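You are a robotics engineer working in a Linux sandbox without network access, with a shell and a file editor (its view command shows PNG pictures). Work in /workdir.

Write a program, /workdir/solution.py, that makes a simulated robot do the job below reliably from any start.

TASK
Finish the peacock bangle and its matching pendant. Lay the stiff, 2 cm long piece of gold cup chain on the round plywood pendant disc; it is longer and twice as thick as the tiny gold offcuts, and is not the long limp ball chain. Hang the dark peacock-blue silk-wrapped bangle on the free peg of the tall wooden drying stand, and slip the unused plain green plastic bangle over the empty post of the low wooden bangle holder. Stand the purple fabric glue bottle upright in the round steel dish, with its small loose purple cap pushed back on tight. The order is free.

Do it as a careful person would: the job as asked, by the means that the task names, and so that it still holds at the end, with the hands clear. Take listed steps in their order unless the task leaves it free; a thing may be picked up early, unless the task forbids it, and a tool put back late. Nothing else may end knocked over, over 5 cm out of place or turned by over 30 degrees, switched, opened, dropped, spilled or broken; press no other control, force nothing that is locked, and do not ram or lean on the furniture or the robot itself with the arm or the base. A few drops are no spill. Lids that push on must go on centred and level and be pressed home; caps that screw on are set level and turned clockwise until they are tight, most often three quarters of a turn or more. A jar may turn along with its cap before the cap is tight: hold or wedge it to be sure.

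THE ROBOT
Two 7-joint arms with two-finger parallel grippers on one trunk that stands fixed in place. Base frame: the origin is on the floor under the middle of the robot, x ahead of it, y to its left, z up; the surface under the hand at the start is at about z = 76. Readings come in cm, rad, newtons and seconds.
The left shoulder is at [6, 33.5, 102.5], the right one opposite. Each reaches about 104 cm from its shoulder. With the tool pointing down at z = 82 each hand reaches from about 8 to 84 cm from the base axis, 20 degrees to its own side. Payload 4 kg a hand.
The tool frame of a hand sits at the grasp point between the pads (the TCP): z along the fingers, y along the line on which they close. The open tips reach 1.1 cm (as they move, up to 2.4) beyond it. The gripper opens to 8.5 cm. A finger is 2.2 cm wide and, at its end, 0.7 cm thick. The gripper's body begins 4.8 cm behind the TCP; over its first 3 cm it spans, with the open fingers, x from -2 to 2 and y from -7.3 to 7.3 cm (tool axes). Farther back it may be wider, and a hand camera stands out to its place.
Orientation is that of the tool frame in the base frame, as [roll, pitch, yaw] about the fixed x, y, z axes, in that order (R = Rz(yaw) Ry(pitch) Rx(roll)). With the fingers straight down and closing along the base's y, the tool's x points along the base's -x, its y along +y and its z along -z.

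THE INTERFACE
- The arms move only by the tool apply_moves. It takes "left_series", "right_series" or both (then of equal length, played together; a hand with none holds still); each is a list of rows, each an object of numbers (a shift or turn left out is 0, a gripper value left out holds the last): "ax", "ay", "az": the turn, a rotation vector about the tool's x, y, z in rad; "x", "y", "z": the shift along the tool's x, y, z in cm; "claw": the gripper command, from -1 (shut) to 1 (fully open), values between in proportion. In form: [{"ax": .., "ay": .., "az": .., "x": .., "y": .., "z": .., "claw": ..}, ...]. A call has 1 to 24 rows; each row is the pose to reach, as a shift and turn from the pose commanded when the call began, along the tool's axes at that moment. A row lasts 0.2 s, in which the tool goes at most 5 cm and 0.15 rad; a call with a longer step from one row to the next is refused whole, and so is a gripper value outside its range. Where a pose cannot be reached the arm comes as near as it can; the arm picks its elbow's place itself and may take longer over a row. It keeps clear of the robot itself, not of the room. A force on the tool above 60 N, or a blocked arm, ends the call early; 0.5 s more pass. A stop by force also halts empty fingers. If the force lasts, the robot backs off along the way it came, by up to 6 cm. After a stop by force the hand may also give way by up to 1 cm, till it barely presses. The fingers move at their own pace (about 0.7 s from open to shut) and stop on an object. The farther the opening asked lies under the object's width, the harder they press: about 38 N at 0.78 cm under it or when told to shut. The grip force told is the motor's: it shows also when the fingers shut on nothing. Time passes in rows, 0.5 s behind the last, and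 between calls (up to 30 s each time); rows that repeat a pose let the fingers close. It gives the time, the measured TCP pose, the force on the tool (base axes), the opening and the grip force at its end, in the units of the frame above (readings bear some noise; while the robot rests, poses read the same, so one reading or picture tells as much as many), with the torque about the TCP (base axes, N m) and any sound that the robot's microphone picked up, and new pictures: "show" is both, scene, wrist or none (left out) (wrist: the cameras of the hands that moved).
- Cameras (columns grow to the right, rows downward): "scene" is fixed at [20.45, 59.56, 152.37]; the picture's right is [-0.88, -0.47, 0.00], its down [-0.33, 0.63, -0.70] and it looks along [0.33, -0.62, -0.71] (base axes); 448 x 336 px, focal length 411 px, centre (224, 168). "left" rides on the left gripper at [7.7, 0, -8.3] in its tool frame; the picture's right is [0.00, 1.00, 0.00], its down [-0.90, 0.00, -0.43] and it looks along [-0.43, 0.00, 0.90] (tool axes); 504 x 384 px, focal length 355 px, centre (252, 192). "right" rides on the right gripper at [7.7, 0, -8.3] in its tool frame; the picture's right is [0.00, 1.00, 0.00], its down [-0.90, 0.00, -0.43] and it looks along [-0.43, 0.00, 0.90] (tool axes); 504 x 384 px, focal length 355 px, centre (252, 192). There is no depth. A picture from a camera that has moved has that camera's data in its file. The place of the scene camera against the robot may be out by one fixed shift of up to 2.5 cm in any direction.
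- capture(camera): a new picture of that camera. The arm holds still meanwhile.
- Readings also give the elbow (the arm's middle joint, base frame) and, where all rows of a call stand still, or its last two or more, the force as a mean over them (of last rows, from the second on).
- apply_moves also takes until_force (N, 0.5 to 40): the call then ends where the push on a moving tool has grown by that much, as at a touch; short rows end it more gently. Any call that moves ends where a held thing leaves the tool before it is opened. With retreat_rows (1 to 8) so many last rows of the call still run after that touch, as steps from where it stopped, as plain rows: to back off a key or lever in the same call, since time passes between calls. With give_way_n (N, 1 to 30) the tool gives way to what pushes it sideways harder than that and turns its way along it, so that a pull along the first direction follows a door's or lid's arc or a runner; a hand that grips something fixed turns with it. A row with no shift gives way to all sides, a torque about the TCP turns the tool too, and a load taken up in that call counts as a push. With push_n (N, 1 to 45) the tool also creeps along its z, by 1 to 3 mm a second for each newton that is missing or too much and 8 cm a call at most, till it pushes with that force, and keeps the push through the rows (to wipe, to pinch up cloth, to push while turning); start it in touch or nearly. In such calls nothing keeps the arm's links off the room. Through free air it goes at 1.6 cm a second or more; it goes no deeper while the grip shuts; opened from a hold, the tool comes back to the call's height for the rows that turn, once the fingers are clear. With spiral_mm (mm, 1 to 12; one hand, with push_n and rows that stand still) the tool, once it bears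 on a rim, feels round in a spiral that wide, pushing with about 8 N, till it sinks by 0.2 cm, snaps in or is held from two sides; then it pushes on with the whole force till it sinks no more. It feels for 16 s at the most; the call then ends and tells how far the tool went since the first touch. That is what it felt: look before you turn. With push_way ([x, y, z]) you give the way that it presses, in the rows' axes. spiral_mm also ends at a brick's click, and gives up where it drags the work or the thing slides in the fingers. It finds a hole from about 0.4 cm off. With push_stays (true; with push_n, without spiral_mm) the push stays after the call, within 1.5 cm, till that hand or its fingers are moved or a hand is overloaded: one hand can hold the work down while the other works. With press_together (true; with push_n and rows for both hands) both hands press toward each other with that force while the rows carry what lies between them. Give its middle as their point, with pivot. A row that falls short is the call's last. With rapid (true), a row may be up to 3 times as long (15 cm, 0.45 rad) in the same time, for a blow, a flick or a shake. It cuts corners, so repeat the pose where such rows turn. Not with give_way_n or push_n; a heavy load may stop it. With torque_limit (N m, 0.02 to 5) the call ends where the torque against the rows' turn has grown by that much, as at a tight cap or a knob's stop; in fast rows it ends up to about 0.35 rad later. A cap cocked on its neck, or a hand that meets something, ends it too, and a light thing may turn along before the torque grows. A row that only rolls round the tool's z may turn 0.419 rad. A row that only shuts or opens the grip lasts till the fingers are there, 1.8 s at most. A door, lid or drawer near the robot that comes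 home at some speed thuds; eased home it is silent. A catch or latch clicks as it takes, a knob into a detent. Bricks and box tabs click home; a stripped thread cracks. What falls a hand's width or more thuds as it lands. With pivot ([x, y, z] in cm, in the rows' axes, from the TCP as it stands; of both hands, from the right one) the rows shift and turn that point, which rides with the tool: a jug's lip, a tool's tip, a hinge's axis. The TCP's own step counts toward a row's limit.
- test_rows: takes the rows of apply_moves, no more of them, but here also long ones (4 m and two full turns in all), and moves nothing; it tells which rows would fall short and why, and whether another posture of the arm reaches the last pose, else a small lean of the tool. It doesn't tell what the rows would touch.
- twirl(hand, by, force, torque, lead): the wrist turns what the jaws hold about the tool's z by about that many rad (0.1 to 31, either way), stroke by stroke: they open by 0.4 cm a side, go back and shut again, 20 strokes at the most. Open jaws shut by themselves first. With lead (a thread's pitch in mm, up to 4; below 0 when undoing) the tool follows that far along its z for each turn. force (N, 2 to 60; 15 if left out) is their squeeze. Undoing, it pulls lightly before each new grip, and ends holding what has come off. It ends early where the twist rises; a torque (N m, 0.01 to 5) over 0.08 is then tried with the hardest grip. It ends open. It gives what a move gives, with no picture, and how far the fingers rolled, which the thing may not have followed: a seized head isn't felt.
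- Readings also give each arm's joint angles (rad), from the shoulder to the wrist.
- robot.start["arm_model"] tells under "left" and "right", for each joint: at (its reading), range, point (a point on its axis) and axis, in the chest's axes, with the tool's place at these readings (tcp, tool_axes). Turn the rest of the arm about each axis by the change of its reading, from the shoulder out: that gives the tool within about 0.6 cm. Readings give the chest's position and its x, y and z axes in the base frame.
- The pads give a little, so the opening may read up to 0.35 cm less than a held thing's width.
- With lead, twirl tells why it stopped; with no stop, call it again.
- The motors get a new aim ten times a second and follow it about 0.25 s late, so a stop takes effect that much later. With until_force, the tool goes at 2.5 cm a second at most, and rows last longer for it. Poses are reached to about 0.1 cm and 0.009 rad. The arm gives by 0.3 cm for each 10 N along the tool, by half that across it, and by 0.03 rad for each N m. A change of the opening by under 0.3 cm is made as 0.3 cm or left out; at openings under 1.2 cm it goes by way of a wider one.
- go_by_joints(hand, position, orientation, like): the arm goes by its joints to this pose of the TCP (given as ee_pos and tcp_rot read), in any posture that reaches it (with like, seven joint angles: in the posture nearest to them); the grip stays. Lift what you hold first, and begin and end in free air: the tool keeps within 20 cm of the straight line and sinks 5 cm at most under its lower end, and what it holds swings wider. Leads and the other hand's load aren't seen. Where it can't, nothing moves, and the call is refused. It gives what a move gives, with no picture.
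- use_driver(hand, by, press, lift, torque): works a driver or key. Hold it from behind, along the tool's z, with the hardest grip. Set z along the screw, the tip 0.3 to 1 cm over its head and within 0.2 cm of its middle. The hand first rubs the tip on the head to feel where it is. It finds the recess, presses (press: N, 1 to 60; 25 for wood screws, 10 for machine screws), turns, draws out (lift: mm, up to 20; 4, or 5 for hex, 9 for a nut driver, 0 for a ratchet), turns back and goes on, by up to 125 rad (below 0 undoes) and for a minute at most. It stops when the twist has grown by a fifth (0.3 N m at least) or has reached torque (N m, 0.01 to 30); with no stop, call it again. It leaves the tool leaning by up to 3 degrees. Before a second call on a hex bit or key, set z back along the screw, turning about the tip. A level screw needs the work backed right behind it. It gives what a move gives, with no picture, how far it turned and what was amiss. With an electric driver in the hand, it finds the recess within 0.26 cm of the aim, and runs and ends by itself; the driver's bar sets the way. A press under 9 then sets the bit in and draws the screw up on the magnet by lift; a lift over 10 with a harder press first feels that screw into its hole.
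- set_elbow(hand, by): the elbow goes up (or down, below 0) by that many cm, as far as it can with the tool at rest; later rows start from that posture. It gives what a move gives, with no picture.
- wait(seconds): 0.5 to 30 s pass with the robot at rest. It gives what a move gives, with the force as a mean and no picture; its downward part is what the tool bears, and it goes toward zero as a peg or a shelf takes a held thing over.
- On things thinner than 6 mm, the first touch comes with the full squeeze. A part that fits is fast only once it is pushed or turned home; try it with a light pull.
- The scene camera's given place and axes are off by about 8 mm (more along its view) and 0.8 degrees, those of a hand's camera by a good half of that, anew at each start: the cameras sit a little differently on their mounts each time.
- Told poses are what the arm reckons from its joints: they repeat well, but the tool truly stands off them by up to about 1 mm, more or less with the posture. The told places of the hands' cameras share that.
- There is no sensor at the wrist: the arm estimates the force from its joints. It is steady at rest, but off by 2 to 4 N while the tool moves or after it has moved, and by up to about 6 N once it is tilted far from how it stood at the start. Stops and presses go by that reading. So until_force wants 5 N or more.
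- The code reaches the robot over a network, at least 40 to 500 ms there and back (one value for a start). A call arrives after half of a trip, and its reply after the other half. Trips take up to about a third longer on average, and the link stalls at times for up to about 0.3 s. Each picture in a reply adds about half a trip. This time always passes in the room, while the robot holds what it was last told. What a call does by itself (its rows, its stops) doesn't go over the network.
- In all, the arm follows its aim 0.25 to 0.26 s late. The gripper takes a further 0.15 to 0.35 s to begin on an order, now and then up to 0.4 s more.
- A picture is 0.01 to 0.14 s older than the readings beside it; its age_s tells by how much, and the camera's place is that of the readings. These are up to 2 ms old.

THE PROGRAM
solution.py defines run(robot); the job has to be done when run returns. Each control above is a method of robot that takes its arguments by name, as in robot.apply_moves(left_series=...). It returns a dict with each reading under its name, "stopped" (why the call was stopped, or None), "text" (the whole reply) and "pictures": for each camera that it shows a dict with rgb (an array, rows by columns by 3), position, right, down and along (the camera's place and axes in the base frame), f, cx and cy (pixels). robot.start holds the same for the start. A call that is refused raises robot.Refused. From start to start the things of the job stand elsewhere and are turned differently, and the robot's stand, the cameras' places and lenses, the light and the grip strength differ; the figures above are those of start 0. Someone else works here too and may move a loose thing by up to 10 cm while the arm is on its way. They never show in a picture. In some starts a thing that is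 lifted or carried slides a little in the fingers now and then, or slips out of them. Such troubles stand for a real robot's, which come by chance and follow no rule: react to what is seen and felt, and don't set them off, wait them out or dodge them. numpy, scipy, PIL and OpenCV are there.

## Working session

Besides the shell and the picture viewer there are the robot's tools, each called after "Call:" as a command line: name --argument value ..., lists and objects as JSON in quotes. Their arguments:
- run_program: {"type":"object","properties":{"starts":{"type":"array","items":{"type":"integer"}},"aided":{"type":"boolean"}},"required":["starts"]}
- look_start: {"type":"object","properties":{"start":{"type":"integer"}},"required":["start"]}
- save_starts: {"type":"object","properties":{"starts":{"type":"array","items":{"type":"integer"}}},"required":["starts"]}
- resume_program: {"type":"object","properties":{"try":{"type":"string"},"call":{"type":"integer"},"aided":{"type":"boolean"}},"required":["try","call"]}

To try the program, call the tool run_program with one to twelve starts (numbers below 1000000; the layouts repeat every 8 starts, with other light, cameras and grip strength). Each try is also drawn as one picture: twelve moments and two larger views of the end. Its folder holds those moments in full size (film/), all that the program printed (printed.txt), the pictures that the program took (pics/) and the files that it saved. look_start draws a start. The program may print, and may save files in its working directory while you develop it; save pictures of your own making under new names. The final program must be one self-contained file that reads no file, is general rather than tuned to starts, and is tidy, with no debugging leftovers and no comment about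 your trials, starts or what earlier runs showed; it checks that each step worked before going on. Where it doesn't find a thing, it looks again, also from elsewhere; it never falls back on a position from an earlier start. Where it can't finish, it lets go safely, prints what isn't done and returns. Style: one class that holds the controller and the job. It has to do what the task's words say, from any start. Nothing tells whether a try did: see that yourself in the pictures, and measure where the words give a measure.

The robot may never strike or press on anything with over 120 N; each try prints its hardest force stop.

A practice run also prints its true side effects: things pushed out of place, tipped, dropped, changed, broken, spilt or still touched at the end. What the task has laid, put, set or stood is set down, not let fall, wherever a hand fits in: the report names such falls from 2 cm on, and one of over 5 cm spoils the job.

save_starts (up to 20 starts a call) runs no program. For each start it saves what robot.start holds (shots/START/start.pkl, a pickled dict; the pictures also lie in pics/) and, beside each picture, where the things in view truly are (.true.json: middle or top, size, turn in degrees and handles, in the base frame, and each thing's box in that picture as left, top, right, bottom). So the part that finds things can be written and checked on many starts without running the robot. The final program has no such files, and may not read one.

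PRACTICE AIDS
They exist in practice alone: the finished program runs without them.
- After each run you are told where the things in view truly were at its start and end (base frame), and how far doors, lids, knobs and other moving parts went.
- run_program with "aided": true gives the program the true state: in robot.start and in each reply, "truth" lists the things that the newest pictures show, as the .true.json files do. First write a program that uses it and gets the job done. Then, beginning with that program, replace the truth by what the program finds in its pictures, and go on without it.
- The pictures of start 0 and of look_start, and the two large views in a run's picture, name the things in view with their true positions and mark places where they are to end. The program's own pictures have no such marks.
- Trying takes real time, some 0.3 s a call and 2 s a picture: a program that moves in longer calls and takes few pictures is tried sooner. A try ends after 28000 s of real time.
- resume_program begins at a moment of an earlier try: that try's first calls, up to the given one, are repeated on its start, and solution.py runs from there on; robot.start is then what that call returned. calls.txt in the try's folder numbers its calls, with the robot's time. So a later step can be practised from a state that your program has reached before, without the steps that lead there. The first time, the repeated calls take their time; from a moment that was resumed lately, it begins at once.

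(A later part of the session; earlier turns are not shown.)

```bash
cd /workdir && cat src/2_core.py src/3_vision.py
```

```text
class Setback(Exception):
    """A step did not work out and has to be planned anew."""


class BangleJob:
    """The controller and the job."""

    def __init__(self, robot):
        self.robot = robot
        self.state = dict(robot.start)
        self.random = np.random.default_rng(0)
        self.table, self.table_edge = TABLE_HEIGHT, WORK_AREA[0][0]
        self.mounts = {hand: np.eye(4) for hand in HANDS}    # corrections of the told cameras
        self.gains = {hand: np.ones(3) for hand in HANDS}
        self.arms = {hand: self.measure_arm(robot.start['arm_model'][hand]) for hand in HANDS}
        self.clutter = np.empty((0, 3))                      # points on all that is not the job's
        self.places = {}                                     # poses of the things that lie free
        self.threads = np.empty((0, 3))                      # where they lie on the green bangle
        self.snags = 0                                       # how often one came up with it
        self.held = None                                     # name, hand and pose in the tool
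        self.last_seen = {}                                  # where things were before they went
        self.way_out = None                                  # hand and stations to back off along
        self.capped = False                                  # the cap has been heard to snap on
        self.calibrated = False
        self.spare_surveys = 0
        self.false_leads = []                                # names and places that led to nothing
        self.failed = []                                     # plans whose grasp did not work

    # -------------------------------------------------------------------------------- readings

    def call(self, control, **arguments):
        reply = getattr(self.robot, control)(**arguments)
        self.state.update(reply)
        if self.held and self.held.name == 'cap' and 'snap' in reply['text']:
            self.capped = True
        return reply

    def tool(self, hand):
        axes = Rotation.from_euler('xyz', self.state[hand + '_tcp_rot']).as_matrix()
        return frame(axes, self.state[hand + '_ee_pos'])

    def opening(self, hand):
        return float(np.clip(self.state[hand + '_opening'], 0, FULL_OPENING))

    def is_laden(self, hand):
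        return self.held is not None and self.held.hand == hand

    def load(self, tool):
        """The corners of the held thing for a pose of the tool."""
        return carried(tool @ self.held.grip, THINGS[self.held.name].corners)

    def feels_held(self):
        hand = self.held.hand
        return self.opening(hand) > 0.2 and self.state[hand + '_grasp_force'] > 1

    def known(self):
        """The poses of all things whose place is known, the held one included."""
        if not self.held:
            return dict(self.places)
        return {**self.places, self.held.name: self.tool(self.held.hand) @ self.held.grip}

    def known_parts(self, but=None):
        return [carried(pose, corners) for name, pose in self.known().items() if name != but
                for _, corners in THINGS[name].parts]

    def measure_arm(self, model):
        """An arm's shoulder, the lengths of its links, and points on its upper arm when parked."""
        shoulder, elbow, wrist, tool = \
            np.array(model['point'][1::2] + [model['tcp']]) + self.state['chest position']
        upper = np.linalg.norm(elbow - shoulder)
        return Record(shoulder=shoulder, upper=upper, fore=np.linalg.norm(wrist - elbow),
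                      hand=np.linalg.norm(tool - wrist),
                      parked=skin([rod(LINK_RADIUS + 4, shoulder, shoulder + upper * UP)], 2.5))

    def arm_parts(self, hand, margin):
        """An arm as it stands, as short convex parts."""
        tool, arm = self.tool(hand), self.arms[hand]
        parts = list(carried(tool, hand_parts(self.opening(hand), margin)))
        joints = [tool[:3, 3] - arm.hand * tool[:3, 2], self.state[hand + '_elbow'],
                  arm.shoulder, arm.shoulder - 28 * UP]
        for start, end in zip(joints, joints[1:]):
            stations = np.linspace(start, end, 9)
            parts += [rod(LINK_RADIUS + 1 + margin, a, b) for a, b in zip(stations, stations[1:])]
        return parts

    # -------------------------------------------------------------------------------- pictures

    def as_view(self, hand, picture):
        """A picture with its camera's pose and the robot's own shape at that moment."""
        axes = np.column_stack([picture[key] for key in ('right', 'down', 'along')])
        lens = np.array([[picture['f'], 0, picture['cx'] - 0.5],
                         [0, picture['f'], picture['cy'] - 0.5], [0, 0, 1]])
        return Record(hand=hand, rgb=picture['rgb'], lens=lens, cues=None, hidden=None,
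                      told=frame(axes, picture['position']),
                      robot_parts=[part for h in HANDS for part in self.arm_parts(h, 0.15)])

    def capture(self, hand):
        return self.as_view(hand, self.call('capture', camera=hand)['pictures'][hand])

    def camera(self, view):
        return view.told @ self.mounts[view.hand]

    def projector(self, view):
        """The 3 x 4 matrix from the base frame to a picture's homogeneous pixels."""
        return view.lens @ np.linalg.inv(self.camera(view))[:3]

    def cover(self, view, parts):
        """The pixels that some convex parts cover."""
        canvas, projector = np.zeros(view.rgb.shape[:2], np.uint8), self.projector(view)
        for corners in parts:
            seen = carried(projector, corners)
            if seen[:, 2].min() > 1:
                paint(canvas, seen[:, :2] / seen[:, 2:], 1)
        return canvas > 0

    def cue(self, view, colour):
        if view.cues is None:
            view.cues = colour_cues(view.rgb, self.gains[view.hand])
        return view.cues[colour]

    def hidden(self, view, parts=()):
        """The pixels that the robot or some more parts cover."""
        if view.hidden is None:
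            view.hidden = self.cover(view, view.robot_parts)
        return view.hidden | self.cover(view, parts)

    def calibrate(self, views):
        """Find how the hand cameras sit, and the table's height, from its grain in many views."""
        for hand in HANDS:
            self.gains[hand] = white_balance([view.rgb for view in views if view.hand == hand])
        sift, matcher = cv2.SIFT_create(1500, contrastThreshold=0.01), cv2.BFMatcher()
        features = []
        for view in views:
            table = cv2.blur(self.cue(view, 'thing'), (9, 9)) < 0.2
            grey = cv2.cvtColor(view.rgb, cv2.COLOR_RGB2GRAY)
            keys, codes = sift.detectAndCompute(grey, table.astype(np.uint8))
            if len(keys) >= 10:
                pixels = np.array([[key.pt[0] - 0.25, key.pt[1] - 0.25, 1] for key in keys])
                features.append((view, pixels @ np.linalg.inv(view.lens).T, codes))

        def apply(errors):
            for hand, error in zip(HANDS, errors[:12].reshape(2, 6)):
                self.mounts[hand] = frame(turn(error[3:]), error[:3])
            self.table = TABLE_HEIGHT + errors[12]

        def on_table(view, rays):
            camera = self.camera(view)
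            rays = rays @ camera[:3, :3].T
            return camera[:2, 3] + rays[:, :2] * (self.table - camera[2, 3]) / rays[:, 2:]

        pairs = []
        for (one, rays, codes), (two, other_rays, other_codes) in \
                itertools.combinations(features, 2):
            matches = np.array([(best.queryIdx, best.trainIdx) for best, second
                                in matcher.knnMatch(codes, other_codes, k=2)
                                if best.distance < 0.8 * second.distance], int).reshape(-1, 2)
            a, b = rays[matches[:, 0]], other_rays[matches[:, 1]]
            spots, other_spots = on_table(one, a), on_table(two, b)
            near = np.flatnonzero(np.linalg.norm(spots - other_spots, axis=1) < 4)
            if len(near) >= 10:
                agree = cv2.estimateAffine2D(spots[near], other_spots[near],
                                             ransacReprojThreshold=0.2)[1]
                kept = self.random.permutation(near[agree.ravel() > 0])[:40]
                if len(kept) >= 10:
                    pairs.append((one, a[kept], two, b[kept]))

        def residuals(errors):
            apply(errors)
            expected = np.array(([0.5] * 3 + [0.01] * 3) * 2 + [0.04])
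            return np.concatenate([(on_table(one, a) - on_table(two, b)).ravel()
                                   for one, a, two, b in pairs] + [0.1 * errors / expected])

        apply(least_squares(residuals, np.zeros(13), loss='soft_l1', f_scale=0.1).x)

    def from_above(self, view, image, height, cell):
        """A picture laid out on a level plane over the work area; rows run along y."""
        (x0, x1), (y0, y1) = WORK_AREA
        plane = np.array([[cell, 0, x0], [0, cell, y0], [0, 0, height], [0, 0, 1]])
        size = int((x1 - x0) / cell), int((y1 - y0) / cell)
        return cv2.warpPerspective(image.astype(np.float32), self.projector(view) @ plane, size,
                                   flags=cv2.INTER_LINEAR | cv2.WARP_INVERSE_MAP)

    def fused(self, views, layers, height, cell):
        """The mean of (values, validity) layers on a level plane, and how many views see it."""
        total = sum(self.from_above(view, np.dstack([values * valid, valid]), height, cell)
                    for view, (values, valid) in zip(views, layers))
        return total[..., 0] / np.maximum(total[..., 1], 0.5), total[..., 1]

    def map_clutter(self, views):
        """Carve away all space through which the table is seen; what stays is in the way."""
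        cell, heights = 0.5, self.table + np.arange(0.5, 20, 0.8)
        layers = [(self.cue(view, 'thing') > 0.5,
                   ~binary_dilation(self.hidden(view, self.known_parts()), iterations=4))
                  for view in views]
        share, count = np.stack([self.fused(views, layers, z, cell) for z in heights], axis=-1)
        solid = np.logical_and.accumulate((share > 0.8) & (count > 0.9), axis=2)
        bare = ((share[..., 0] < 0.3) & (count[..., 0] > 0.9)).sum(axis=0) * cell > 20
        self.table_edge = WORK_AREA[0][0] + bare.argmax() * cell
        solid[:, :bare.argmax() + 3] = False                 # the floor before that edge
        y, x, z = np.nonzero(solid & ~binary_erosion(solid))
        self.clutter = np.column_stack([WORK_AREA[0][0] + x * cell, WORK_AREA[1][0] + y * cell,
                                        heights[z]])

    # -------------------------------------------------------------------------- fitting outlines

    def purple_ground(self, view):
        """The pixels in which the bottle's label, or its image in the dish, may show."""
        label, *neck = (carried(self.places['bottle'], part) for _, part in THINGS['bottle'].parts)
        dish = carried(self.places['dish'], THINGS['dish'].corners)
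        ground = binary_dilation(self.cover(view, [label, dish]), iterations=5)
        return ground & ~binary_erosion(self.cover(view, neck), iterations=5)

    def patch(self, view, name, pose, margin):
        """A cut of a view round a thing: its colour cues, and where they can be believed."""
        shape, projector = THINGS[name], self.projector(view)
        seen = carried(projector, carried(pose, shape.corners))
        if seen[:, 2].min() < 2:
            return None
        pixels, per_cm = seen[:, :2] / seen[:, 2:], view.lens[0, 0] / seen[:, 2].mean()
        low, high = pixels.min(axis=0) - margin * per_cm, pixels.max(axis=0) + margin * per_cm
        if (high < 0).any() or (low > view.rgb.shape[1::-1]).any():
            return None
        zoom = 140 / (high - low).max()
        cut = np.array([[zoom, 0, -zoom * low[0]], [0, zoom, -zoom * low[1]], [0, 0, 1]])
        size = tuple(int(length) for length in (high - low) * zoom + 1)
        eye = self.camera(view)[:3, 3]
        others = self.known_parts(but=name)
        layers = []
        for colour in shape.colours + ['thing']:
            own = carried(pose, np.concatenate(
                [corners for cue, corners in shape.parts if colour in (cue, 'thing')]))
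            farthest, lowest = np.linalg.norm(own - eye, axis=1).max(), own[:, 2].min()
            before = [part for part in others if colour in ('wood', 'thing') or (
                part[:, 2].max() > lowest + 0.3
                and np.linalg.norm(part - eye, axis=1).min() < farthest)]
            cue, valid = self.cue(view, colour), ~self.hidden(view, before)
            if colour in ('purple', 'green'):                # the robot never has these colours
                valid |= (cue > 0.5) & ~self.cover(view, before)
            for vague in shape.vague if colour == shape.colours[0] else ():
                valid &= self.cue(view, vague) <= cue + 0.2
            if self.held and self.held.name == name == 'cap':
                valid &= ~self.purple_ground(view)
            layers.append(cv2.warpAffine(np.dstack([cue * valid, valid]), cut[:2], size))
        eye = carried(np.linalg.inv(pose), eye)
        parts = sorted(shape.parts, reverse=True, key=lambda part: np.linalg.norm(
            eye - np.clip(eye, part[1].min(axis=0), part[1].max(axis=0))))
        ends = np.cumsum([len(corners) for _, corners in parts])
        patch = Record(projector=cut @ projector, per_cm=per_cm * zoom, detail=per_cm,
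                       hits=np.array(layers)[:-1, ..., 0], valid=np.array(layers)[:-1, ..., 1],
                       clutter=layers[-1][..., 0],
                       corners=np.concatenate([corners for _, corners in parts]),
                       parts=[(shape.colours.index(colour) + 1, slice(end - len(corners), end))
                              for (colour, corners), end in zip(parts, ends)])
        labels = self.outline(patch, pose)
        patch.visible = self.inside(labels, patch.valid) / max((labels > 0).sum(), 1)
        return patch

    @staticmethod
    def outline(patch, pose):
        """The thing drawn into a patch: 0 outside, else the number of the part's colour."""
        seen = carried(patch.projector @ pose, patch.corners)
        pixels = seen[:, :2] / np.maximum(seen[:, 2:], 1)
        labels = np.zeros(patch.valid.shape[1:], np.uint8)
        for label, corners in patch.parts:
            paint(labels, pixels[corners], label)
        return labels

    @staticmethod
    def inside(labels, layers):
        return sum(float(np.vdot(layer, (labels == i + 1).astype(np.float32)))
                   for i, layer in enumerate(layers))

    def fit(self, name, pose, views, spread, axes=np.eye(3)):
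        """Move a thing's outline onto its colours in the best of the views.

        spread gives the errors to expect in three shifts along and three turns about the given
        axes; 0 holds one fixed. The match is the share of the outline that has the thing's
        colours, less the share of its surroundings that has them too.
        """
        spread = np.array(spread, float)
        if THINGS[name].round_when_upright:
            spread[3:] *= abs(pose[:3, 2] @ axes) < 0.99
        margin = 0.8 + 1.5 * spread[:3].max() + 0.3 * spread[3:].max() * THINGS[name].size
        patches = [patch for patch in (self.patch(view, name, pose, margin) for view in views)
                   if patch and patch.visible > 0.08]
        patches = sorted(patches, key=lambda p: -p.visible ** 2 * p.detail)[:5]
        if not patches:
            return Record(pose=pose, match=0.0, visible=0.0, cluttered=0.0)
        free, middle = np.flatnonzero(spread), carried(pose, THINGS[name].middle)
        area = sum(self.inside(self.outline(p, pose), p.valid) / p.per_cm ** 2 for p in patches)

        def moved(steps):
            change = np.zeros(6)
            change[free] = steps * spread[free]
            rotation = turn(axes @ change[3:])
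            return frame(rotation, middle - rotation @ middle + axes @ change[:3]) @ pose

        def misfit(steps, weights):
            trial = moved(steps)
            gain = sum(self.inside(self.outline(patch, trial), layers) / patch.per_cm ** 2
                       for patch, layers in zip(patches, weights))
            return 0.005 * steps @ steps - gain / area

        steps = np.zeros(len(free))
        for blur, stride in ((0.5 * spread[:3].max(), 0.7), (0.02, 0.2)) if len(free) else ():
            weights = [[cv2.GaussianBlur(layer, (0, 0), blur * patch.per_cm)
                        for layer in 2 * patch.hits - patch.valid] for patch in patches]
            simplex = np.vstack([steps, steps + stride * np.eye(len(free))])
            steps = minimize(misfit, steps, (weights,), 'Nelder-Mead', options=dict(
                initial_simplex=simplex, xatol=0.03, fatol=1, maxfev=50 * len(free))).x
        pose, sums = moved(steps), np.zeros(7)
        for patch in patches:
            labels = self.outline(patch, pose)
            gap = cv2.distanceTransform((labels == 0).astype(np.uint8), cv2.DIST_L2, 3)
            rim = (gap > 0.25 * patch.per_cm) & (gap < 0.8 * patch.per_cm)
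            sums += np.array([self.inside(labels, patch.hits), self.inside(labels, patch.valid),
                              patch.hits[0][rim].sum(), patch.valid[0][rim].sum(),
                              patch.clutter[rim].sum(), rim.sum(),
                              (labels > 0).sum()]) / patch.per_cm ** 2
        hits, valid, rim_hits, rim_valid, rim_clutter, rim_whole, whole = sums
        match = hits / (valid + 1e-6) - THINGS[name].aloof * rim_hits / (rim_valid + 1e-6)
        return Record(pose=pose, match=match, visible=valid / (whole + 1e-6),
                      cluttered=rim_clutter / (rim_whole + 1e-6))

    def plainest_fit(self, name, pose, views, spreads, axes=np.eye(3)):
        """The best of some fits with ever more freedom; a freer one has to match clearly better."""
        fits = [self.fit(name, pose, views, spread, axes) for spread in spreads]
        return fits[np.argmax([fit.match - 0.1 * rank for rank, fit in enumerate(fits)])]

    def guesses(self, name, views):
        """Poses in which a thing's shape from above suits its main colour, the best first."""
        shape = THINGS[name]
        cell = min(0.4, shape.size / 16)
        layers = [(self.cue(view, shape.colours[0]), ~self.hidden(view)) for view in views]
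        reach = int((shape.size / 2 + 1.5) / cell)
        found = []
        for rest, lift in shape.rests:
            height = self.table + lift + shape.level * rest[2, 2]
            colour, count = self.fused(views, layers, height, cell)
            turns = 1 if shape.round_when_upright and rest is UPRIGHT else 24
            poses, scores = [], []
            for yaw in np.arange(turns) * 2 * np.pi / turns:
                axes = turn(UP * yaw) @ rest
                pose = frame(axes, -(axes @ shape.middle) * [1, 1, 0])
                stamp = np.zeros((2 * reach + 1, 2 * reach + 1), np.uint8)
                for cue, corners in shape.parts:
                    if cue == shape.colours[0] and corners[:, 2].min() < shape.level:
                        paint(stamp, carried(pose, corners)[:, :2] / cell + reach, 1)
                gap = cv2.distanceTransform(1 - stamp, cv2.DIST_L2, 3) * cell
                rim = (gap > 0.2) & (gap < 0.5 + 2 * cell)
                kernel = (stamp / stamp.sum() - shape.aloof * rim / rim.sum()).astype(np.float32)
                scores.append(cv2.filter2D(colour, -1, kernel, borderType=cv2.BORDER_CONSTANT))
                poses.append(pose)
            best = np.max(scores, axis=0) * np.clip(0.4 + 0.3 * count, 0, 1)
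            for _ in range(3):
                y, x = np.unravel_index(best.argmax(), best.shape)
                if best[y, x] < 0.15:
                    break
                index = np.argmax([score[y, x] for score in scores])
                place = [WORK_AREA[0][0] + x * cell, WORK_AREA[1][0] + y * cell, self.table + lift]
                for i in {index, (index + turns // 2) % turns}:
                    found.append((best[y, x], shifted(poses[i], place)))
                cv2.circle(best, (int(x), int(y)), int(0.5 * shape.size / cell), 0, -1)
        found.sort(key=lambda guess: -guess[0])
        return [pose for score, pose in found if score > 0.6 * found[0][0]][:8]

    def search(self, name, views):
        """Find a thing anywhere in some views, and note where it is. True if it was found."""
        self.places.pop(name, None)
        views = [view for view in views if view.told[2, 2] < -0.55]
        fits = [self.fit(name, pose, views, RESTING) for pose in self.guesses(name, views)]
        if name in DESTINATIONS and name != 'chain':
            if fits:                                         # it may lean on something
                best = max(fits, key=lambda fit: fit.match)
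                fits.append(self.fit(name, best.pose, views, LOOSE))
                fits[-1].match -= 0.1
            if DESTINATIONS[name] in self.places:            # or have fallen into its place
                goal = self.goal(name)
                pose = frame(turn(swing(UP, goal.axis)), goal.place)
                fits.append(self.plainest_fit(name, pose, views, (RESTING, LOOSE)))
                fits[-1].match -= 0.05
        ranks = [fit.match * min(1, 2 * fit.visible) - 0.5 * fit.cluttered
                 - self.unlikeliness(name, fit.pose) for fit in fits]
        if fits and max(ranks) > THINGS[name].least_match:
            self.adopt(name, fits[np.argmax(ranks)].pose)
            self.clutter = self.clutter[from_thing(self.clutter, name, self.places[name]) > 0.5]
            if name == 'green':
                self.threads = self.threads_on(self.places[name], views, 0.06)
        return name in self.places

    def unlikeliness(self, name, pose):
        """What counts against a find: that it lies far from where the thing went, or has misled."""
        middle = carried(pose, THINGS[name].middle)
        distance = np.linalg.norm((middle - self.last_seen.get(name, middle))[:2])
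        leads = sum(other == name and apart(lead, pose)[0] < 1.5 for other, lead in self.false_leads)
        return 0.2 * ramp(distance, 12, 24) + 0.15 * leads

    def threads_on(self, bangle, views, contrast, height=0.55):
        """The places where something pale lies across the green bangle's wall."""
        section = BANGLE_BORE + 0.08, height * np.sign(bangle[2, 2])
        top = carried(bangle, revolved([section], np.arange(240) * np.pi / 120))
        spikes = []
        for view in views:
            seen = carried(self.projector(view), top)
            pixels = (seen[:, 1::-1] / seen[:, 2:]).T
            image = cv2.GaussianBlur(view.rgb, (0, 0), 0.6) + 10.0
            pale = map_coordinates(np.log(image[..., 0] / image[..., 1]), pixels, order=1)
            hidden = map_coordinates(self.hidden(view), pixels, order=0, cval=1)
            spikes.append(np.ma.array(pale - median_filter(pale, 21, mode='wrap'), mask=hidden))
        return top[np.ma.median(np.ma.array(spikes), axis=0).filled(0) > contrast]

    def confirm(self, name, views, spreads=(RESTING,)):
        """Whether a thing is still seen about where it was; if so its pose is refined."""
        fit = self.plainest_fit(name, self.places[name], views, spreads)
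        if fit.match < THINGS[name].least_match or fit.visible < 0.1:
            return False
        self.adopt(name, fit.pose)
        return True

    def adopt(self, name, pose):
        self.places[name] = pose
        if name == 'bottle' and self.at_goal(name):          # the dish's floor is level
            x, y, _ = carried(pose, THINGS[name].middle)
            self.places[name] = frame(UPRIGHT, [x, y, self.goal(name).place[2]])
```

```bash
cd /workdir && cat src/4_plan.py src/5_move.py src/dev.py
```

```text
    # -------------------------------------------------------------------------------- planning

    def posture(self, hand, tool):
        """The arm for a tool pose with its elbow at the highest, and how near its limits it is."""
        arm = self.arms[hand]
        wrist = tool[:3, 3] - arm.hand * tool[:3, 2]
        span = wrist - arm.shoulder
        stretch = np.linalg.norm(span)
        length = np.clip(stretch, 15, arm.upper + arm.fore - 0.01)
        lift = np.arccos((arm.upper ** 2 + length ** 2 - arm.fore ** 2) / (2 * arm.upper * length))
        bend = np.arccos((length ** 2 - arm.upper ** 2 - arm.fore ** 2) / (2 * arm.upper * arm.fore))
        azimuth, pitch = np.arctan2(span[1], span[0]), np.arccos(span[2] / stretch) - lift
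        upper_arm = turn(UP * azimuth) @ turn(LEFT * pitch)
        rest = (upper_arm @ turn(LEFT * bend)).T @ tool[:3, :3] * [-1, -1, 1]
        fifth = wrapped(2 * np.arctan2(rest[1, 2], rest[0, 2])) / 2
        sixth = np.arctan2(rest[0, 2] * np.cos(fifth) + rest[1, 2] * np.sin(fifth), rest[2, 2])
        twist = np.arctan2(rest[1, 0] - rest[0, 1], rest[0, 0] + rest[1, 1])
        seventh = wrapped(twist - fifth)
        nearness = ramp(np.array([stretch, stretch, abs(sixth), max(abs(twist), abs(seventh))]),
                        np.array([68, 31, 1.7, 2.4]), np.array([72.9, 26, 1.98, 2.9]))
        strain = 2 * nearness @ nearness + 0.06 * twist ** 2 + 0.3 * abs(np.sin(fifth) * sixth)
        side = SIDE[hand]                                    # the right arm is a mirror image
        return Record(joints=[-side * azimuth, pitch, 0, bend, side * fifth, sixth, side * seventh],
                      twist=twist, azimuth=azimuth, span=span, stretch=stretch, wrist=wrist,
                      elbow=arm.shoulder + arm.upper * upper_arm[:, 2],
                      strain=strain if nearness.max() < 1 else np.inf)

    def obstacles(self, but=None, arm=None):
        """Points on all that lies on the table, and on an arm if one is named."""
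        clouds = [carried(pose, THINGS[name].points)
                  for name, pose in self.places.items() if name != but]
        if arm:
            clouds.append(skin(self.arm_parts(arm, 2), 2.5))
            if self.is_laden(arm):
                clouds.append(carried(self.known()[self.held.name], THINGS[self.held.name].points))
        return np.concatenate([self.clutter] + clouds)

    def crowding(self, hand, tool, boxes, points, extra=0.0, laden=False):
        """The cost of how near hand, arm and load come to obstacles; TOUCH or more if they hit."""
        room = boxes.room + extra
        local = (points - tool[:3, 3]) @ tool[:3, :3]
        bulk = boxes.half + (boxes.radius + room)[:, None]
        local = local[((local > (boxes.middle - bulk).min(axis=0))
                       & (local < (boxes.middle + bulk).max(axis=0))).all(axis=1)]
        beyond = np.maximum(abs(local[:, None] - boxes.middle) - boxes.half, 0)
        gaps = np.sqrt((beyond ** 2).sum(axis=2).min(axis=0, initial=1e4))
        heights = tool[2, 3] + boxes.middle @ tool[2, :3] - boxes.half @ abs(tool[2, :3])
        finger_tips = boxes.room < 1                         # these may go down to the table
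        gaps = np.minimum(gaps, np.where(finger_tips, 100, heights - self.table)) - boxes.radius
        posture = self.posture(hand, tool)
        high = points[points[:, 2] > min(posture.wrist[2], posture.elbow[2]) - 10]
        links = [from_segment(high, posture.elbow, end).min(initial=100) - LINK_RADIUS
                 for end in (posture.wrist, self.arms[hand].shoulder)]
        load = from_thing(points, self.held.name, tool @ self.held.grip) if laden else []
        gaps = np.append(gaps, links + [np.min(load, initial=100)])
        room = np.append(boxes.room, [3, 3, 0.9])
        short = np.clip(1 - gaps / (room + extra), 0, 1)
        return 2 * short @ short + np.where(room < 1, TOUCH / 5, TOUCH) @ (gaps < 0.05)

    def cheapest(self, hand, options, trouble):
        """The best of some (cost, tool pose) options, counting strain and a further trouble."""
        best = Record(cost=TOUCH, tool=None)
        rated = [(cost + self.posture(hand, tool).strain, tool) for cost, tool in options]
        for cost, tool in sorted(rated, key=itemgetter(0)):
            if cost >= best.cost:
                break
            cost += trouble(tool)
            if cost < best.cost:
                best = Record(cost=cost, tool=tool)
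        return best

    def grasps(self, name, angle, flipped, aside):
        """Tool poses all round a thing's axis that put the pads on it."""
        pose, rule = self.places[name], HANDLING[name]
        axes = pose[:3, :3]
        if name in BANGLES and axes[2, 2] < 0:
            axes = axes * [1, -1, -1]
        if name != 'chain':
            axes = axes @ turn(UP * np.arctan2(axes[2, 1], axes[2, 0] + 1e-9))
        underside = carried(pose, THINGS[name].corners)[:, 2].min()
        for spin in np.arange(24) * np.pi / 12:
            tool = axes @ leaning(spin, angle * DEGREE, flipped)
            askew = abs(np.sin(spin)) if name == 'chain' else 0     # it turns into line when gripped
            if tool[2, 2] > -0.1 or abs(tool[2, 1]) > 0.2 or askew > 0.6:
                continue
            corner = carried(pose, rule.contact * UP) - aside * tool[:, 1] - rule.sink * UP
            corner[2] = max(corner[2], underside + rule.floor + abs(tool[2, 1]) * rule.opening / 2)
            to_tip = PAD_HALF_WIDTH * np.clip(1.5 * tool[2, 0], -1, 1) * tool[:, 0]
            place = corner + to_tip - tip_reach(rule.width) * tool[:, 2]
            place[2] += PAD_HALF_WIDTH * abs(tool[2, 0]) - to_tip[2]
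            cost = 10 * askew ** 2 + 10 * abs(tool[2, 1])
            if name == 'green' and len(self.threads):        # these are tipped off under the hand
                side = self.threads.mean(axis=0) - pose[:3, 3]
                cost += 3 * (np.linalg.norm(side[:2]) + side @ axes @ turn(UP * spin)[:, 0])
            yield cost, frame(tool, place)

    def grip_of(self, name, tool):
        """A thing's pose in a tool that closes on it: drawn between the pads and square to them."""
        pose = np.linalg.inv(tool) @ self.places[name]
        axis = pose[:3, 2] * [1, 0, 1] / np.hypot(pose[0, 2], pose[2, 2])
        if name in BANGLES and axis[2] > 0:
            axis = -axis
        x, y, z = pose[:3, 3]
        return frame(np.column_stack([np.cross(LEFT, axis), LEFT, axis]),
                     [x, min(HANDLING[name].asides, key=lambda aside: abs(aside - y)), z])

    def goal(self, name):
        """Where a thing is to end, its axis there, its way in and the stations on that way."""
        pose, run_up = self.places[DESTINATIONS[name]], HANDLING[name].run_up
        if name == 'peacock':
            hanging = PEG_TIP + 4 * AHEAD - (BANGLE_BORE - PEG_RADIUS - 0.2) * UP
            return Record(place=carried(pose, hanging), axis=-pose[:3, 0], way=pose[:3, 0],
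                          stations=[1.6 * UP - run_up * pose[:3, 0], 1.6 * UP])
        place = {'bottle': DISH_FLOOR * UP, 'cap': CAP_SEAT * UP, 'green': POST_FOOT + 0.6 * UP,
                 'chain': DISC_TOP * UP}[name]
        return Record(place=carried(pose, place), axis=pose[:3, 2], way=-pose[:3, 2],
                      stations=[run_up * pose[:3, 2], pose[:3, 2]])

    def free_spot(self, name):
        """A goal on the bare table where both hands reach it; what lies there points at the robot."""
        points = self.obstacles(but=name)[:, :2]
        spots = block(np.arange(48, 72, 2), np.arange(-14, 15, 2), [self.table])
        room = np.array([np.linalg.norm(points - spot[:2], axis=1).min() for spot in spots])
        spot = spots[np.argmax(np.minimum(room, 10) - 0.1 * np.hypot(*(spots[:, :2] - [58, 0]).T))]
        rest, lift = THINGS[name].rests[0]
        axis = rest[:, 2] * [-1, -1, 1]
        return Record(place=spot + lift * UP - axis * [1, 1, 0] * THINGS[name].middle[2],
                      axis=axis, way=-UP, stations=[CARRY_HEIGHT * UP, UP])

    def settled(self, name):
        """The pose to which a thing sinks and rights itself when it is let go at its goal."""
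        goal, pose = self.goal(name), self.places[name]
        axis = goal.axis * np.sign(goal.axis @ pose[:3, 2])
        return frame(turn(swing(pose[:3, 2], axis)) @ pose[:3, :3], [*pose[:2, 3], goal.place[2]])

    def at_goal(self, name):
        known = self.known()
        if name not in known or DESTINATIONS[name] not in known:
            return False
        goal, pose = self.goal(name), known[name]
        offset, alike = pose[:3, 3] - goal.place, pose[:3, 2] @ goal.axis
        errors = (np.linalg.norm(np.cross(offset, goal.way)), abs(offset @ goal.way),
                  np.arccos(np.clip(abs(alike) if name in BANGLES else alike, -1, 1)) / DEGREE)
        return all(np.less(errors, HANDLING[name].limits))

    def best_placing(self, name, hand, grip, goal, points, like=None):
        """The tool pose that puts a held thing at a goal, turned about its axis as suits best."""
        boxes, options = hand_boxes(HANDLING[name].opening), []
        points = np.concatenate([points, self.arms[OTHER[hand]].parked])
        for nod, spin in itertools.product(HANDLING[name].nods, np.arange(24) * np.pi / 12):
            axes = turn(swing(UP, goal.axis)) @ turn(UP * spin) @ turn(LEFT * nod * DEGREE)
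            tool = frame(axes, goal.place) @ np.linalg.inv(grip)
            change = 0 if like is None else 2 * min(apart(like, tool)[1], 0.6)
            options.append((abs(nod) / 40 + 4 * abs(tool[2, 1] * goal.way[2]) + change, tool))

        def trouble(tool):
            stations = [shifted(tool, by) for by in goal.stations] + [drawn_back(tool, STAND_OFF)]
            return (self.crowding(hand, tool, boxes, points)
                    + max(self.crowding(hand, pose, boxes, points)
                          + self.posture(hand, pose).strain / 2 for pose in stations))

        return self.cheapest(hand, options, trouble)

    def plan(self, name, goal):
        """The hand and the grasp with which a thing is best taken to a goal, or None."""
        rule, plans = HANDLING[name], []
        everything, others = self.obstacles(), self.obstacles(but=name)
        wide, shut = hand_boxes(rule.opening), hand_boxes(rule.width)
        for hand, (rank, angle), flipped, aside in itertools.product(
                HANDS, enumerate(rule.angles), (False, True), rule.asides):
            def trouble(tool):
                hover = drawn_back(tool, STAND_OFF)
                return (max(self.crowding(hand, tool, wide, everything),
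                            self.crowding(hand, tool, shut, others),
                            self.crowding(hand, drawn_back(tool, 3), wide, everything),
                            self.crowding(hand, hover, wide, everything))
                        + self.posture(hand, hover).strain / 2)

            doubts = [(cost + self.doubt(hand, tool), tool)
                      for cost, tool in self.grasps(name, angle, flipped, aside)]
            grasp = self.cheapest(hand, doubts, trouble)
            if grasp.tool is not None:
                placing = self.best_placing(name, hand, self.grip_of(name, grasp.tool), goal, others)
                plans.append(Record(hand=hand, grasp=grasp.tool,
                                    cost=grasp.cost + placing.cost + 0.3 * rank ** 1.5))
        best = min(plans, key=lambda plan: plan.cost, default=None)
        return best if best and best.cost < TOUCH else None

    def doubt(self, hand, tool):
        """A cost for a grasp much like one that has failed."""
        return 2 * sum(failed.hand == hand and (np.array(apart(failed.grasp, tool)) < (2, 0.4)).all()
                       for failed in self.failed)

    def vantage(self, hand, target, distance, wishes):
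        """A tool pose whose camera has a clear sight of a point, near one of some directions."""
        points, boxes, options = self.obstacles(arm=OTHER[hand]), hand_boxes(FULL_OPENING), []
        for heading, slope, farther, flipped in itertools.product(
                np.arange(24) * np.pi / 12, (20, 35, 50, 70, 90), (1, 1.3, 1.7), (False, True)):
            sight = leaning(heading, (90 - slope) * DEGREE)[:, 2]
            axes = leaning(heading, (90 - slope + (-20 if flipped else 20)) * DEGREE, flipped)
            eye = target - distance * farther * sight
            options.append((6 * (1 - max(np.dot(wishes, sight))) + 2 * farther + 0.3 * flipped,
                            frame(axes, eye - axes @ CAMERA_PLACE)))
        beside = points[np.linalg.norm(points - target, axis=1) > 7]

        def trouble(tool):
            gap = from_segment(beside, carried(tool, CAMERA_PLACE), target).min(initial=100)
            return self.crowding(hand, tool, boxes, points, 2) + 4 * ramp(gap, 3, 1)

        return self.cheapest(hand, options, trouble).tool

    # ---------------------------------------------------------------------------------- moving

    def rows(self, hand, poses):
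        """Poses as rows from where the tool is; a turn goes on smoothly past half a circle."""
        from_tool, rows, last = np.linalg.inv(self.tool(hand)), [], np.zeros(3)
        for step in from_tool @ np.array(poses):
            vector = turn_vector(step[:3, :3])
            if np.linalg.norm(vector - last) > np.pi:
                vector *= 1 - 2 * np.pi / np.linalg.norm(vector)
            last = vector
            rows.append(dict(zip(('x', 'y', 'z', 'ax', 'ay', 'az'),
                                 map(float, [*step[:3, 3], *vector]))))
        return rows

    def follow(self, hand, stations, stride=3.5, **options):
        """Move straight from station to station. Returns why it stopped, or None."""
        poses = along([self.tool(hand)] + stations, stride)
        for first in range(0, len(poses), 21):
            batch = poses[first:first + 21]
            lead = between(self.tool(hand), batch[0], 4.5)
            if len(lead) > 2:
                raise Setback('the arm did not follow')
            batch = lead + batch[1:] + batch[-1:] * (2 if first + 21 >= len(poses) else 0)
            reply = self.call('apply_moves', **{hand + '_series': self.rows(hand, batch)}, **options)
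            if self.is_laden(hand) and not self.feels_held():
                raise Setback('it slipped out of the fingers')
            if reply['stopped']:
                return reply['stopped']
        return None

    def move(self, hand, stations, **options):
        """Move where nothing is to be touched, and make sure of arriving."""
        stopped = self.follow(hand, stations, **options)
        if stopped:
            raise Setback(f'the {hand} hand was stopped: {stopped}')
        distance, angle = apart(self.tool(hand), stations[-1])
        if distance > 1 or angle > 0.08:
            raise Setback(f'the {hand} hand fell short')

    def feel(self, hand, tool, force=5, stride=0.3):
        """Go towards a pose until something is touched. Returns how far short of it that was."""
        self.follow(hand, [tool], stride, until_force=force)
        return apart(self.tool(hand), tool)[0]

    def set_opening(self, hand, *openings):
        rows = [{'claw': float(2 * opening / FULL_OPENING - 1)} for opening in openings]
        self.call('apply_moves', **{hand + '_series': rows})

    def within_reach(self, hand, tool, most=71.5):
        posture = self.posture(hand, tool)
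        return shifted(tool, posture.span * (np.clip(posture.stretch, 26, most) / posture.stretch - 1))

    def crossing(self, hand, goal, level):
        """Poses at one height from over the tool to over a goal, rolling as the wrist allows."""
        ends = self.tool(hand), goal
        here, there = (self.posture(hand, pose) for pose in ends)
        swings = np.array([swing(-UP, pose[:3, 2]) for pose in ends])
        spins = [np.arctan2(*(turn(-vector) @ pose[:3, 0])[1::-1])
                 for vector, pose in zip(swings, ends)]
        joints = self.state[hand + '_joint angles']
        roll = there.azimuth - here.azimuth - there.twist + SIDE[hand] * (joints[4] + joints[6])
        roll += wrapped(spins[1] - spins[0] - roll)
        shift, lean = goal[:3, 3] - ends[0][:3, 3], swings[1] - swings[0]
        count = int(max(np.hypot(*shift[:2]) / 3, (abs(roll) + np.linalg.norm(lean)) / 0.115)) + 2
        most = max(71.5, here.stretch, there.stretch)
        return [self.within_reach(hand, frame(
            turn(swings[0] + share * lean) @ leaning(spins[0] + share * roll, 0),
            [*(ends[0][:2, 3] + share * shift[:2]), level]), most)
            for share in np.linspace(0, 1, count)]

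    def lowered(self, hand, across, bends, boxes, points):
        """A crossing bent sideways, and taken down until the load just clears what lies there."""
        side = np.cross(UP, across[-1][:3, 3] - across[0][:3, 3])
        poses = []
        for phase, high in zip(np.linspace(0, np.pi, len(across)), across):
            pose = shifted(high, side * (np.sin([phase, 2 * phase]) @ bends))
            pose[2, 3] += self.table + CARRY_HEIGHT - self.load(pose)[:, 2].min()
            for rise in (0.5, 0.5, 1, 1, 1.5, 1.5, 2, 2, 2, 2, 3, 3):
                if self.crowding(hand, pose, boxes, points, 1.2, laden=True) < 0.2:
                    break
                pose[2, 3] = min(pose[2, 3] + rise, high[2, 3])
            poses.append(pose)
        for pose, level in zip(poses, maximum_filter1d([pose[2, 3] for pose in poses], 3)):
            pose[2, 3] = level
        return poses

    def risk(self, hand, route, goal, boxes, points):
        """The cost of a route: how near it comes to things, and how far its load could fall."""
        start, laden, across = self.tool(hand), self.is_laden(hand), route[:1] + along(route)
        upright = between(start, route[0])[1:] + between(route[-1], goal)[:-1]
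        extra = 1.2 if laden else 2                          # a load is moved more slowly
        cost = max(self.crowding(hand, pose, boxes, points, extra, laden) for pose in across)
        cost += TOUCH * any(self.crowding(hand, pose, boxes, points, 0, laden) >= TOUCH
                            for pose in upright)
        cost += 3 * any(np.isinf(self.posture(hand, pose).strain) for pose in across)
        if laden:
            corners = np.array([self.load(pose) for pose in along([start, *route, goal], 1)])
            middles, fall = corners.mean(axis=1), corners[1:, :, 2].min(axis=1) - self.table
            harm = 0.1 + ramp(fall, 3.5, 5) + 3 * ramp(middles[1:, 0] - self.table_edge, 3, 0)
            cost += 0.04 * harm @ np.linalg.norm(np.diff(middles, axis=0), axis=1)
        return cost

    def routes(self, hand, goal):
        """Free routes from over the tool to over a goal, the best first.

        An empty hand crosses at one height. A load is kept just over the table wherever it can be.
        """
        points, boxes = self.obstacles(arm=OTHER[hand]), hand_boxes(self.opening(hand))

        def rated(route, more=0.0):
            return more + self.risk(hand, route, goal, boxes, points), route

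        level = []
        for rise in range(0, 31, 3):
            height = max(self.tool(hand)[2, 3], goal[2, 3]) + rise
            level.append(rated(self.crossing(hand, goal, height), 0.02 * rise))
            if level[-1][0] < 0.1:
                break
        routes = [min(level, key=itemgetter(0))]
        if self.is_laden(hand):
            routes += [rated(self.lowered(hand, routes[0][1], bends, boxes, points))
                       for bends in itertools.product(np.arange(-3, 4) * 0.12, (0, -0.1, 0.1))]
        return [route for cost, route in sorted(routes, key=itemgetter(0)) if cost < TOUCH]

    def can_follow(self, hand, poses):
        samples = [poses[i] for i in sorted({*np.linspace(0, len(poses) - 1, 24).astype(int)})]
        verdict = self.call('test_rows', **{hand + '_series': self.rows(hand, samples)})
        return 'fall short' not in verdict['text']

    def travel(self, hand, goal):
        """Take the tool to a pose by a free route, or high up by the joints if the arm cannot."""
        routes = self.routes(hand, goal)
        if not routes:
            raise Setback(f'the {hand} hand has no free way')
        route = next((route for route in routes if self.can_follow(hand, route + [goal])), None)
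        if route:
            self.move(hand, route, stride=2 if self.is_laden(hand) else 3.5)
        else:
            level = max(self.table + 36, *(route[0][2, 3] for route in routes))
            first, *_, last = self.crossing(hand, goal, level)
            self.follow(hand, [first])
            self.go_by_joints(hand, last)
        self.raise_elbow(hand)
        if apart(self.tool(hand), goal)[0] > 0.3:
            self.move(hand, [goal])

    def go_by_joints(self, hand, tool):
        """Go to a pose through free air, and end in the posture that the plans assume."""
        self.call('go_by_joints', hand=hand, position=tool[:3, 3].tolist(),
                  orientation=Rotation.from_matrix(tool[:3, :3]).as_euler('xyz').tolist(),
                  like=[float(angle) for angle in self.posture(hand, tool).joints])

    def is_wound(self, hand):
        """Whether shoulder or wrist have swung far from the posture that the plans assume."""
        assumed = self.posture(hand, self.tool(hand)).joints
        return abs(np.subtract(self.state[hand + '_joint angles'], assumed)[:5]).max() > 1.2

    def raise_elbow(self, hand):
        """Bring an elbow that has sagged back to where the plans assume it."""
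        sag = self.posture(hand, self.tool(hand)).elbow[2] - self.state[hand + '_elbow'][2]
        if sag > 3:
            self.call('set_elbow', hand=hand, by=float(min(sag, 40)))

    def park(self, hand):
        """Take a hand out to its side, high above the table, and unwind its arm there."""
        pose = frame(leaning(SIDE[hand] * 30 * DEGREE, 20 * DEGREE),
                     [50, SIDE[hand] * 60, self.table + 36])
        if apart(self.tool(hand), pose)[0] > 2:
            self.travel(hand, pose)
        if self.is_wound(hand):
            with contextlib.suppress(self.robot.Refused):
                self.go_by_joints(hand, pose)



# ------------------------------------------------------------------ development wrapper (not shipped)
import pickle, time, traceback, os


class Dev(BangleJob):
    def __init__(self, robot):
        self.out = open('log.txt', 'w', buffering=1); self.n = 0; self.nfit = 0; self.depth = 0; self.quiet = 0; self.pics = []
        os.makedirs('fits', exist_ok=True)
        super().__init__(robot)

    def note(self, *a):
        print('%3d %5.0f' % (self.n, self.state.get('time_s', 0)), *a, file=self.out)

    def call(self, control, **kw):
        self.n += 1
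        try:
            r = super().call(control, **kw)
        except self.robot.Refused as e:
            self.note('REFUSED', control, e); raise
        h = 'left' if 'left_series' in kw else 'right' if 'right_series' in kw else kw.get('hand')
        txt = [l for l in r['text'].split('\n') if any(k in l for k in ('heard', 'reach', 'short', 'stop', 'block', 'left the', 'slip'))]
        if control == 'test_rows':
            if 'fall short' in r['text']: self.note('TEST', h, r['text'][:330].replace('\n', ' '))
        elif h:
            T = self.tool(h); z = T[:3, 2]; rows = kw.get(h + '_series', [])
            opts = {k: v for k, v in kw.items() if k in ('until_force', 'push_n')}
            self.note('  .' if control == 'apply_moves' else control, h[0], len(rows), opts or '', T[:3, 3].round(2), 'hd%.0f t%.0f%s' % (np.degrees(np.arctan2(z[1], z[0])), np.degrees(np.arccos(-z[2])), 'f' * int(T[2, 0] < -0.02)),
                      'w%.2f g%.1f' % (self.state[h + '_opening'], self.state[h + '_grasp_force']), 'F', np.round(self.state[h + '_ft_force']).astype(int), 'q', np.round(self.state[h + '_joint angles'], 1), 'e%.0f' % self.state[h + '_elbow'][2], 'STOP ' + str(r['stopped']) if r['stopped'] else '', ' | '.join(t for t in txt if 'stop' not in t)[:200])
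        elif txt: self.note(control, txt)
        return r

    def as_view(self, hand, picture):
        v = super().as_view(hand, picture); v.n = self.n
        self.pics.append(dict(n=self.n, hand=hand, pic={k: a for k, a in picture.items() if k != 'rgb'}, png=cv2.imencode('.png', picture['rgb'])[1],
                              state={k: a for k, a in self.state.items() if k not in ('pictures', 'text', 'arm_model', 'truth')}, places=dict(self.places), held=self.held and Record(**vars(self.held))))
        return v

    def search(self, name, views):
        self.quiet += 1; ok = super().search(name, views); self.quiet -= 1
        if ok:
            f = self.fit(name, self.places[name], views, (0,) * 6)
        else: self.note('SEARCH', name, 'not found')
        return ok

    def fit(self, name, pose, views, spread, axes=np.eye(3)):
        f = super().fit(name, pose, views, spread, axes)
        if not self.quiet:
            m = THINGS[name].middle; d = (carried(f.pose, m) - carried(pose, m)) @ axes
            ang = np.degrees(np.arccos(np.clip(f.pose[:3, 2] @ pose[:3, 2] / np.linalg.norm(pose[:3, 2]) / np.linalg.norm(f.pose[:3, 2]), -1, 1)))
            self.note('FIT', name, 'slid' if spread is SLID else 'turned' if spread in (SLID_AND_TURNED, SLID_AND_TWISTED) else '', carried(f.pose, m).round(2), 'ax', f.pose[:3, 2 if THINGS[name].round_when_upright else 0].round(2), 'd', d.round(2), '%.0fdeg m%.2f v%.2f c%.2f' % (ang, f.match, f.visible, f.cluttered))
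            if len(views) <= 3:
                for v in views:
                    im = v.rgb[..., ::-1].copy()
                    for P, col in ((pose, (0, 0, 255)), (f.pose, (0, 255, 255))):
                        c = self.cover(v, [carried(P, p) for _, p in THINGS[name].parts]).astype(np.uint8)
                        cv2.drawContours(im, cv2.findContours(c, cv2.RETR_LIST, cv2.CHAIN_APPROX_NONE)[0], -1, col, 1)
                    cv2.imwrite('fits/%03d_%s_%s.jpg' % (v.n, name, v.hand[0]), im)
        return f

    def calibrate(self, views):
        super().calibrate(views); self.note('CAL table %.2f' % self.table)

    def plan(self, name, goal):
        p = super().plan(name, goal); self.note('PLAN', name, p and (p.hand, round(p.cost, 1))); return p

    def attempt(self, title, step, *a):
        if step == self.recover: return super().attempt(title, step, *a)
        def logged(*b):
            try: step(*b)
            except Exception as e:
                self.note('SETBACK', title, e); raise
        return super().attempt(title, logged, *a)


for _m in ('pick', 'lift', 'put', 'release', 'set_aside', 'survey', 'look_round', 'bring_in', 'inspect', 'shed_threads', 'press_cap'):
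    def _wrap(self, *a, _m=_m, **k):
        self.note('==', _m, a[0] if a and isinstance(a[0], str) else ''); return getattr(BangleJob, _m)(self, *a, **k)
    if hasattr(BangleJob, _m): setattr(Dev, _m, _wrap)


def run(robot):
    np.set_printoptions(precision=2, suppress=True, linewidth=200)
    job = Dev(robot)
    try:
        job.work()
    finally:
        job.note('END cpu %.0f' % time.process_time())
        pickle.dump(dict(pics=job.pics, start=robot.start, world=(job.clutter, job.table, job.mounts, job.gains), edge=job.table_edge), open('dev.pkl', 'wb'))
```

Call:
run_program --starts '[43,40]'

```text
start 43: the program ran to its end; ended at 1536 s after 955 calls; force stops 0; side effects: none; picture: runs/037_start43/film.png
truly, at the start (base frame, cm): gold cup chain middle [36.8, 11.5, 76.2], turned 170.0 degrees; plywood pendant disc middle [47.7, 13.9, 76.1], turned 152.0 degrees; peacock silk bangle middle [75.1, 14.2, 76.6], turned -90.0 degrees; drying peg top [50.0, -30.5, 92.7], turned -90.0 degrees; plastic bangle middle [73.5, -5.4, 76.6], turned -90.0 degrees; front bangle post top [47.4, 31.0, 77.4], turned -90.0 degrees; fabric glue bottle middle [68.2, 0.3, 77.9], turned 94.0 degrees; steel dish middle [91.4, -18.2, 77.6], turned 161.0 degrees; plastic bangle middle [56.5, 31.1, 82.9], turned -18.0 degrees; beaded silk bangle middle [48.2, -19.5, 89.7], turned -90.0 degrees; plastic bangle middle [56.7, 30.8, 81.7], turned -36.0 degrees; beaded silk bangle middle [50.6, -19.5, 89.7], turned -90.0 degrees; plastic bangle middle [56.6, 31.0, 80.5], turned -54.0 degrees; beaded silk bangle middle [53.0, -19.5, 89.7], turned -90.0 degrees; plastic bangle middle [56.4, 30.8, 79.3], turned -72.0 degrees; bangle holder middle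 [52.0, 31.0, 80.6], turned -90.0 degrees
truly, at the end (base frame, cm): gold cup chain middle [47.8, 14.0, 76.5], turned 150.0 degrees; plywood pendant disc middle [47.8, 14.0, 76.1], turned 152.0 degrees; peacock silk bangle middle [58.1, 74.2, 76.6], turned 169.0 degrees; drying peg top [54.3, -31.2, 92.7], turned -77.0 degrees; plastic bangle middle [47.2, 30.9, 78.0], turned -30.0 degrees; front bangle post top [47.4, 30.9, 77.4], turned -90.0 degrees; fabric glue bottle middle [91.5, -17.9, 84.0], turned -89.0 degrees; steel dish middle [91.4, -18.2, 77.6], turned 161.0 degrees; glue gun switch middle [73.0, -62.1, 79.1], slid to 0.0 (shut 0.0, open 0.8); silk strand middle [63.7, 45.1, 76.1]; plastic bangle middle [56.4, 31.0, 82.9], turned -18.0 degrees; glue gun trigger middle [75.0, -58.8, 77.6], turned to -0.0 degrees (shut 0.0, open 22.0); plastic bangle middle [56.6, 30.8, 81.7], turned -36.0 degrees; hot glue gun middle [73.9, -57.6, 77.6], turned -90.0 degrees; silicone mat middle [74.0, -59.0, 76.2], turned -90.0 degrees; plastic bangle middle [56.5, 31.0, 80.5], turned -54.0 degrees
truly, parts that move: tweezer leg turns from 0 (shut) to 5 (open) degrees: -0 at the start, -0 to -0 on the way, -0 at the end; red stone drawer slides from 0 (shut) to 105 (open) mm: 0 at the start, 0 to 0 on the way, 0 at the end; glue gun trigger turns from 0 (shut) to 22 (open) degrees: -0 at the start, -0 to -0 on the way, -0 at the end; gold trim drawer slides from 0 (shut) to 105 (open) mm: 0 at the start, 0 to 0 on the way, 0 at the end; glue gun switch slides from 0 (shut) to 8 (open) mm: 0 at the start, 0 to 0 on the way, 0 at the end
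peacock bangle: the peacock bangle is not to be found
peacock bangle: the peacock bangle is not to be found
peacock bangle: the peacock bangle is not to be found
peacock bangle: the peacock bangle is not to be found
peacock bangle: the peacock bangle is not to be found
peacock bangle: the peacock bangle is not to be found
peacock bangle: the peacock bangle is not to be found
peacock bangle: the peacock bangle is not to be found
peacock bangle: the peacock bangle is not to be found
peacock bangle: the peacock bangle is not to be found
peacock bangle: the peacock bangle is not to be found
peacock bangle: the peacock bangle is not to be found
peacock bangle: the peacock bangle is not to be found
peacock bangle: the peacock bangle is not to be found
peacock bangle: the peacock bangle is not to be found
peacock bangle: the peacock bangle is not to be found
peacock bangle: the peacock bangle is not to be found
peacock bangle: the peacock bangle is not to be found
peacock bangle: the peacock bangle is not to be found
peacock bangle: the peacock bangle is not to be found
Not done: peacock bangle

start 40: the program ran to its end; ended at 817 s after 419 calls; force stops 0; side effects: none; picture: runs/037_start40/film.png
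truly, at the start (base frame, cm): gold cup chain middle [38.6, -6.3, 76.2], turned -48.0 degrees; plywood pendant disc middle [38.7, 14.1, 76.1], turned 116.0 degrees; peacock silk bangle middle [75.1, 9.2, 76.6], turned -90.0 degrees; drying peg top [50.0, -35.5, 92.7], turned -90.0 degrees; plastic bangle middle [73.5, -10.4, 76.6], turned -90.0 degrees; front bangle post top [47.4, 26.0, 77.4], turned -90.0 degrees; fabric glue bottle middle [68.2, -4.7, 77.9], turned 94.0 degrees; steel dish middle [91.0, -20.3, 77.6], turned 58.0 degrees; beaded silk bangle middle [48.2, -24.5, 89.7], turned -90.0 degrees; beaded silk bangle middle [50.6, -24.5, 89.7], turned -90.0 degrees; beaded silk bangle middle [53.0, -24.5, 89.7], turned -90.0 degrees; drying stand middle [51.0, -30.0, 84.7], turned -90.0 degrees; plastic bangle middle [56.5, 26.1, 82.9], turned -18.0 degrees; plastic bangle middle [56.7, 25.8, 81.7], turned -36.0 degrees; plastic bangle middle [56.6, 26.0, 80.5], turned -54.0 degrees; plastic bangle middle [56.4, 25.8, 79.3], turned -72.0 degrees
truly, at the end (base frame, cm): gold cup chain middle [38.6, 13.9, 76.5], turned -30.0 degrees; plywood pendant disc middle [38.7, 14.1, 76.1], turned 116.0 degrees; peacock silk bangle middle [52.6, -36.8, 89.7], turned 94.0 degrees; drying peg top [55.1, -36.2, 92.7], turned -75.0 degrees; plastic bangle middle [47.1, 25.9, 78.0], turned -19.0 degrees; front bangle post top [47.3, 26.0, 77.4], turned -90.0 degrees; fabric glue bottle middle [91.2, -20.2, 84.0], turned -136.0 degrees; steel dish middle [91.1, -20.3, 77.6], turned 58.0 degrees; beaded silk bangle middle [50.5, -26.0, 89.7], turned -75.0 degrees; beaded silk bangle middle [52.8, -25.4, 89.7], turned -75.0 degrees; beaded silk bangle middle [55.1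, -24.8, 89.7], turned -75.0 degrees; glue gun trigger middle [75.0, -63.8, 77.6], turned to -0.0 degrees (shut 0.0, open 22.0); kitchen scale middle [73.5, 67.5, 76.9], turned -90.0 degrees; silk strand middle [63.7, 40.1, 76.1]; silicone mat middle [74.0, -64.0, 76.2], turned -90.0 degrees; hot glue gun middle [73.9, -62.6, 77.6], turned -90.0 degrees
truly, parts that move: tweezer leg turns from 0 (shut) to 5 (open) degrees: -0 at the start, -0 to -0 on the way, -0 at the end; glue gun trigger turns from 0 (shut) to 22 (open) degrees: -0 at the start, -0 to -0 on the way, -0 at the end; red stone drawer slides from 0 (shut) to 105 (open) mm: 0 at the start, 0 to 0 on the way, 0 at the end
glue cap: it met something on its way in
cup chain: it slipped out of the fingers
The job is done.
```

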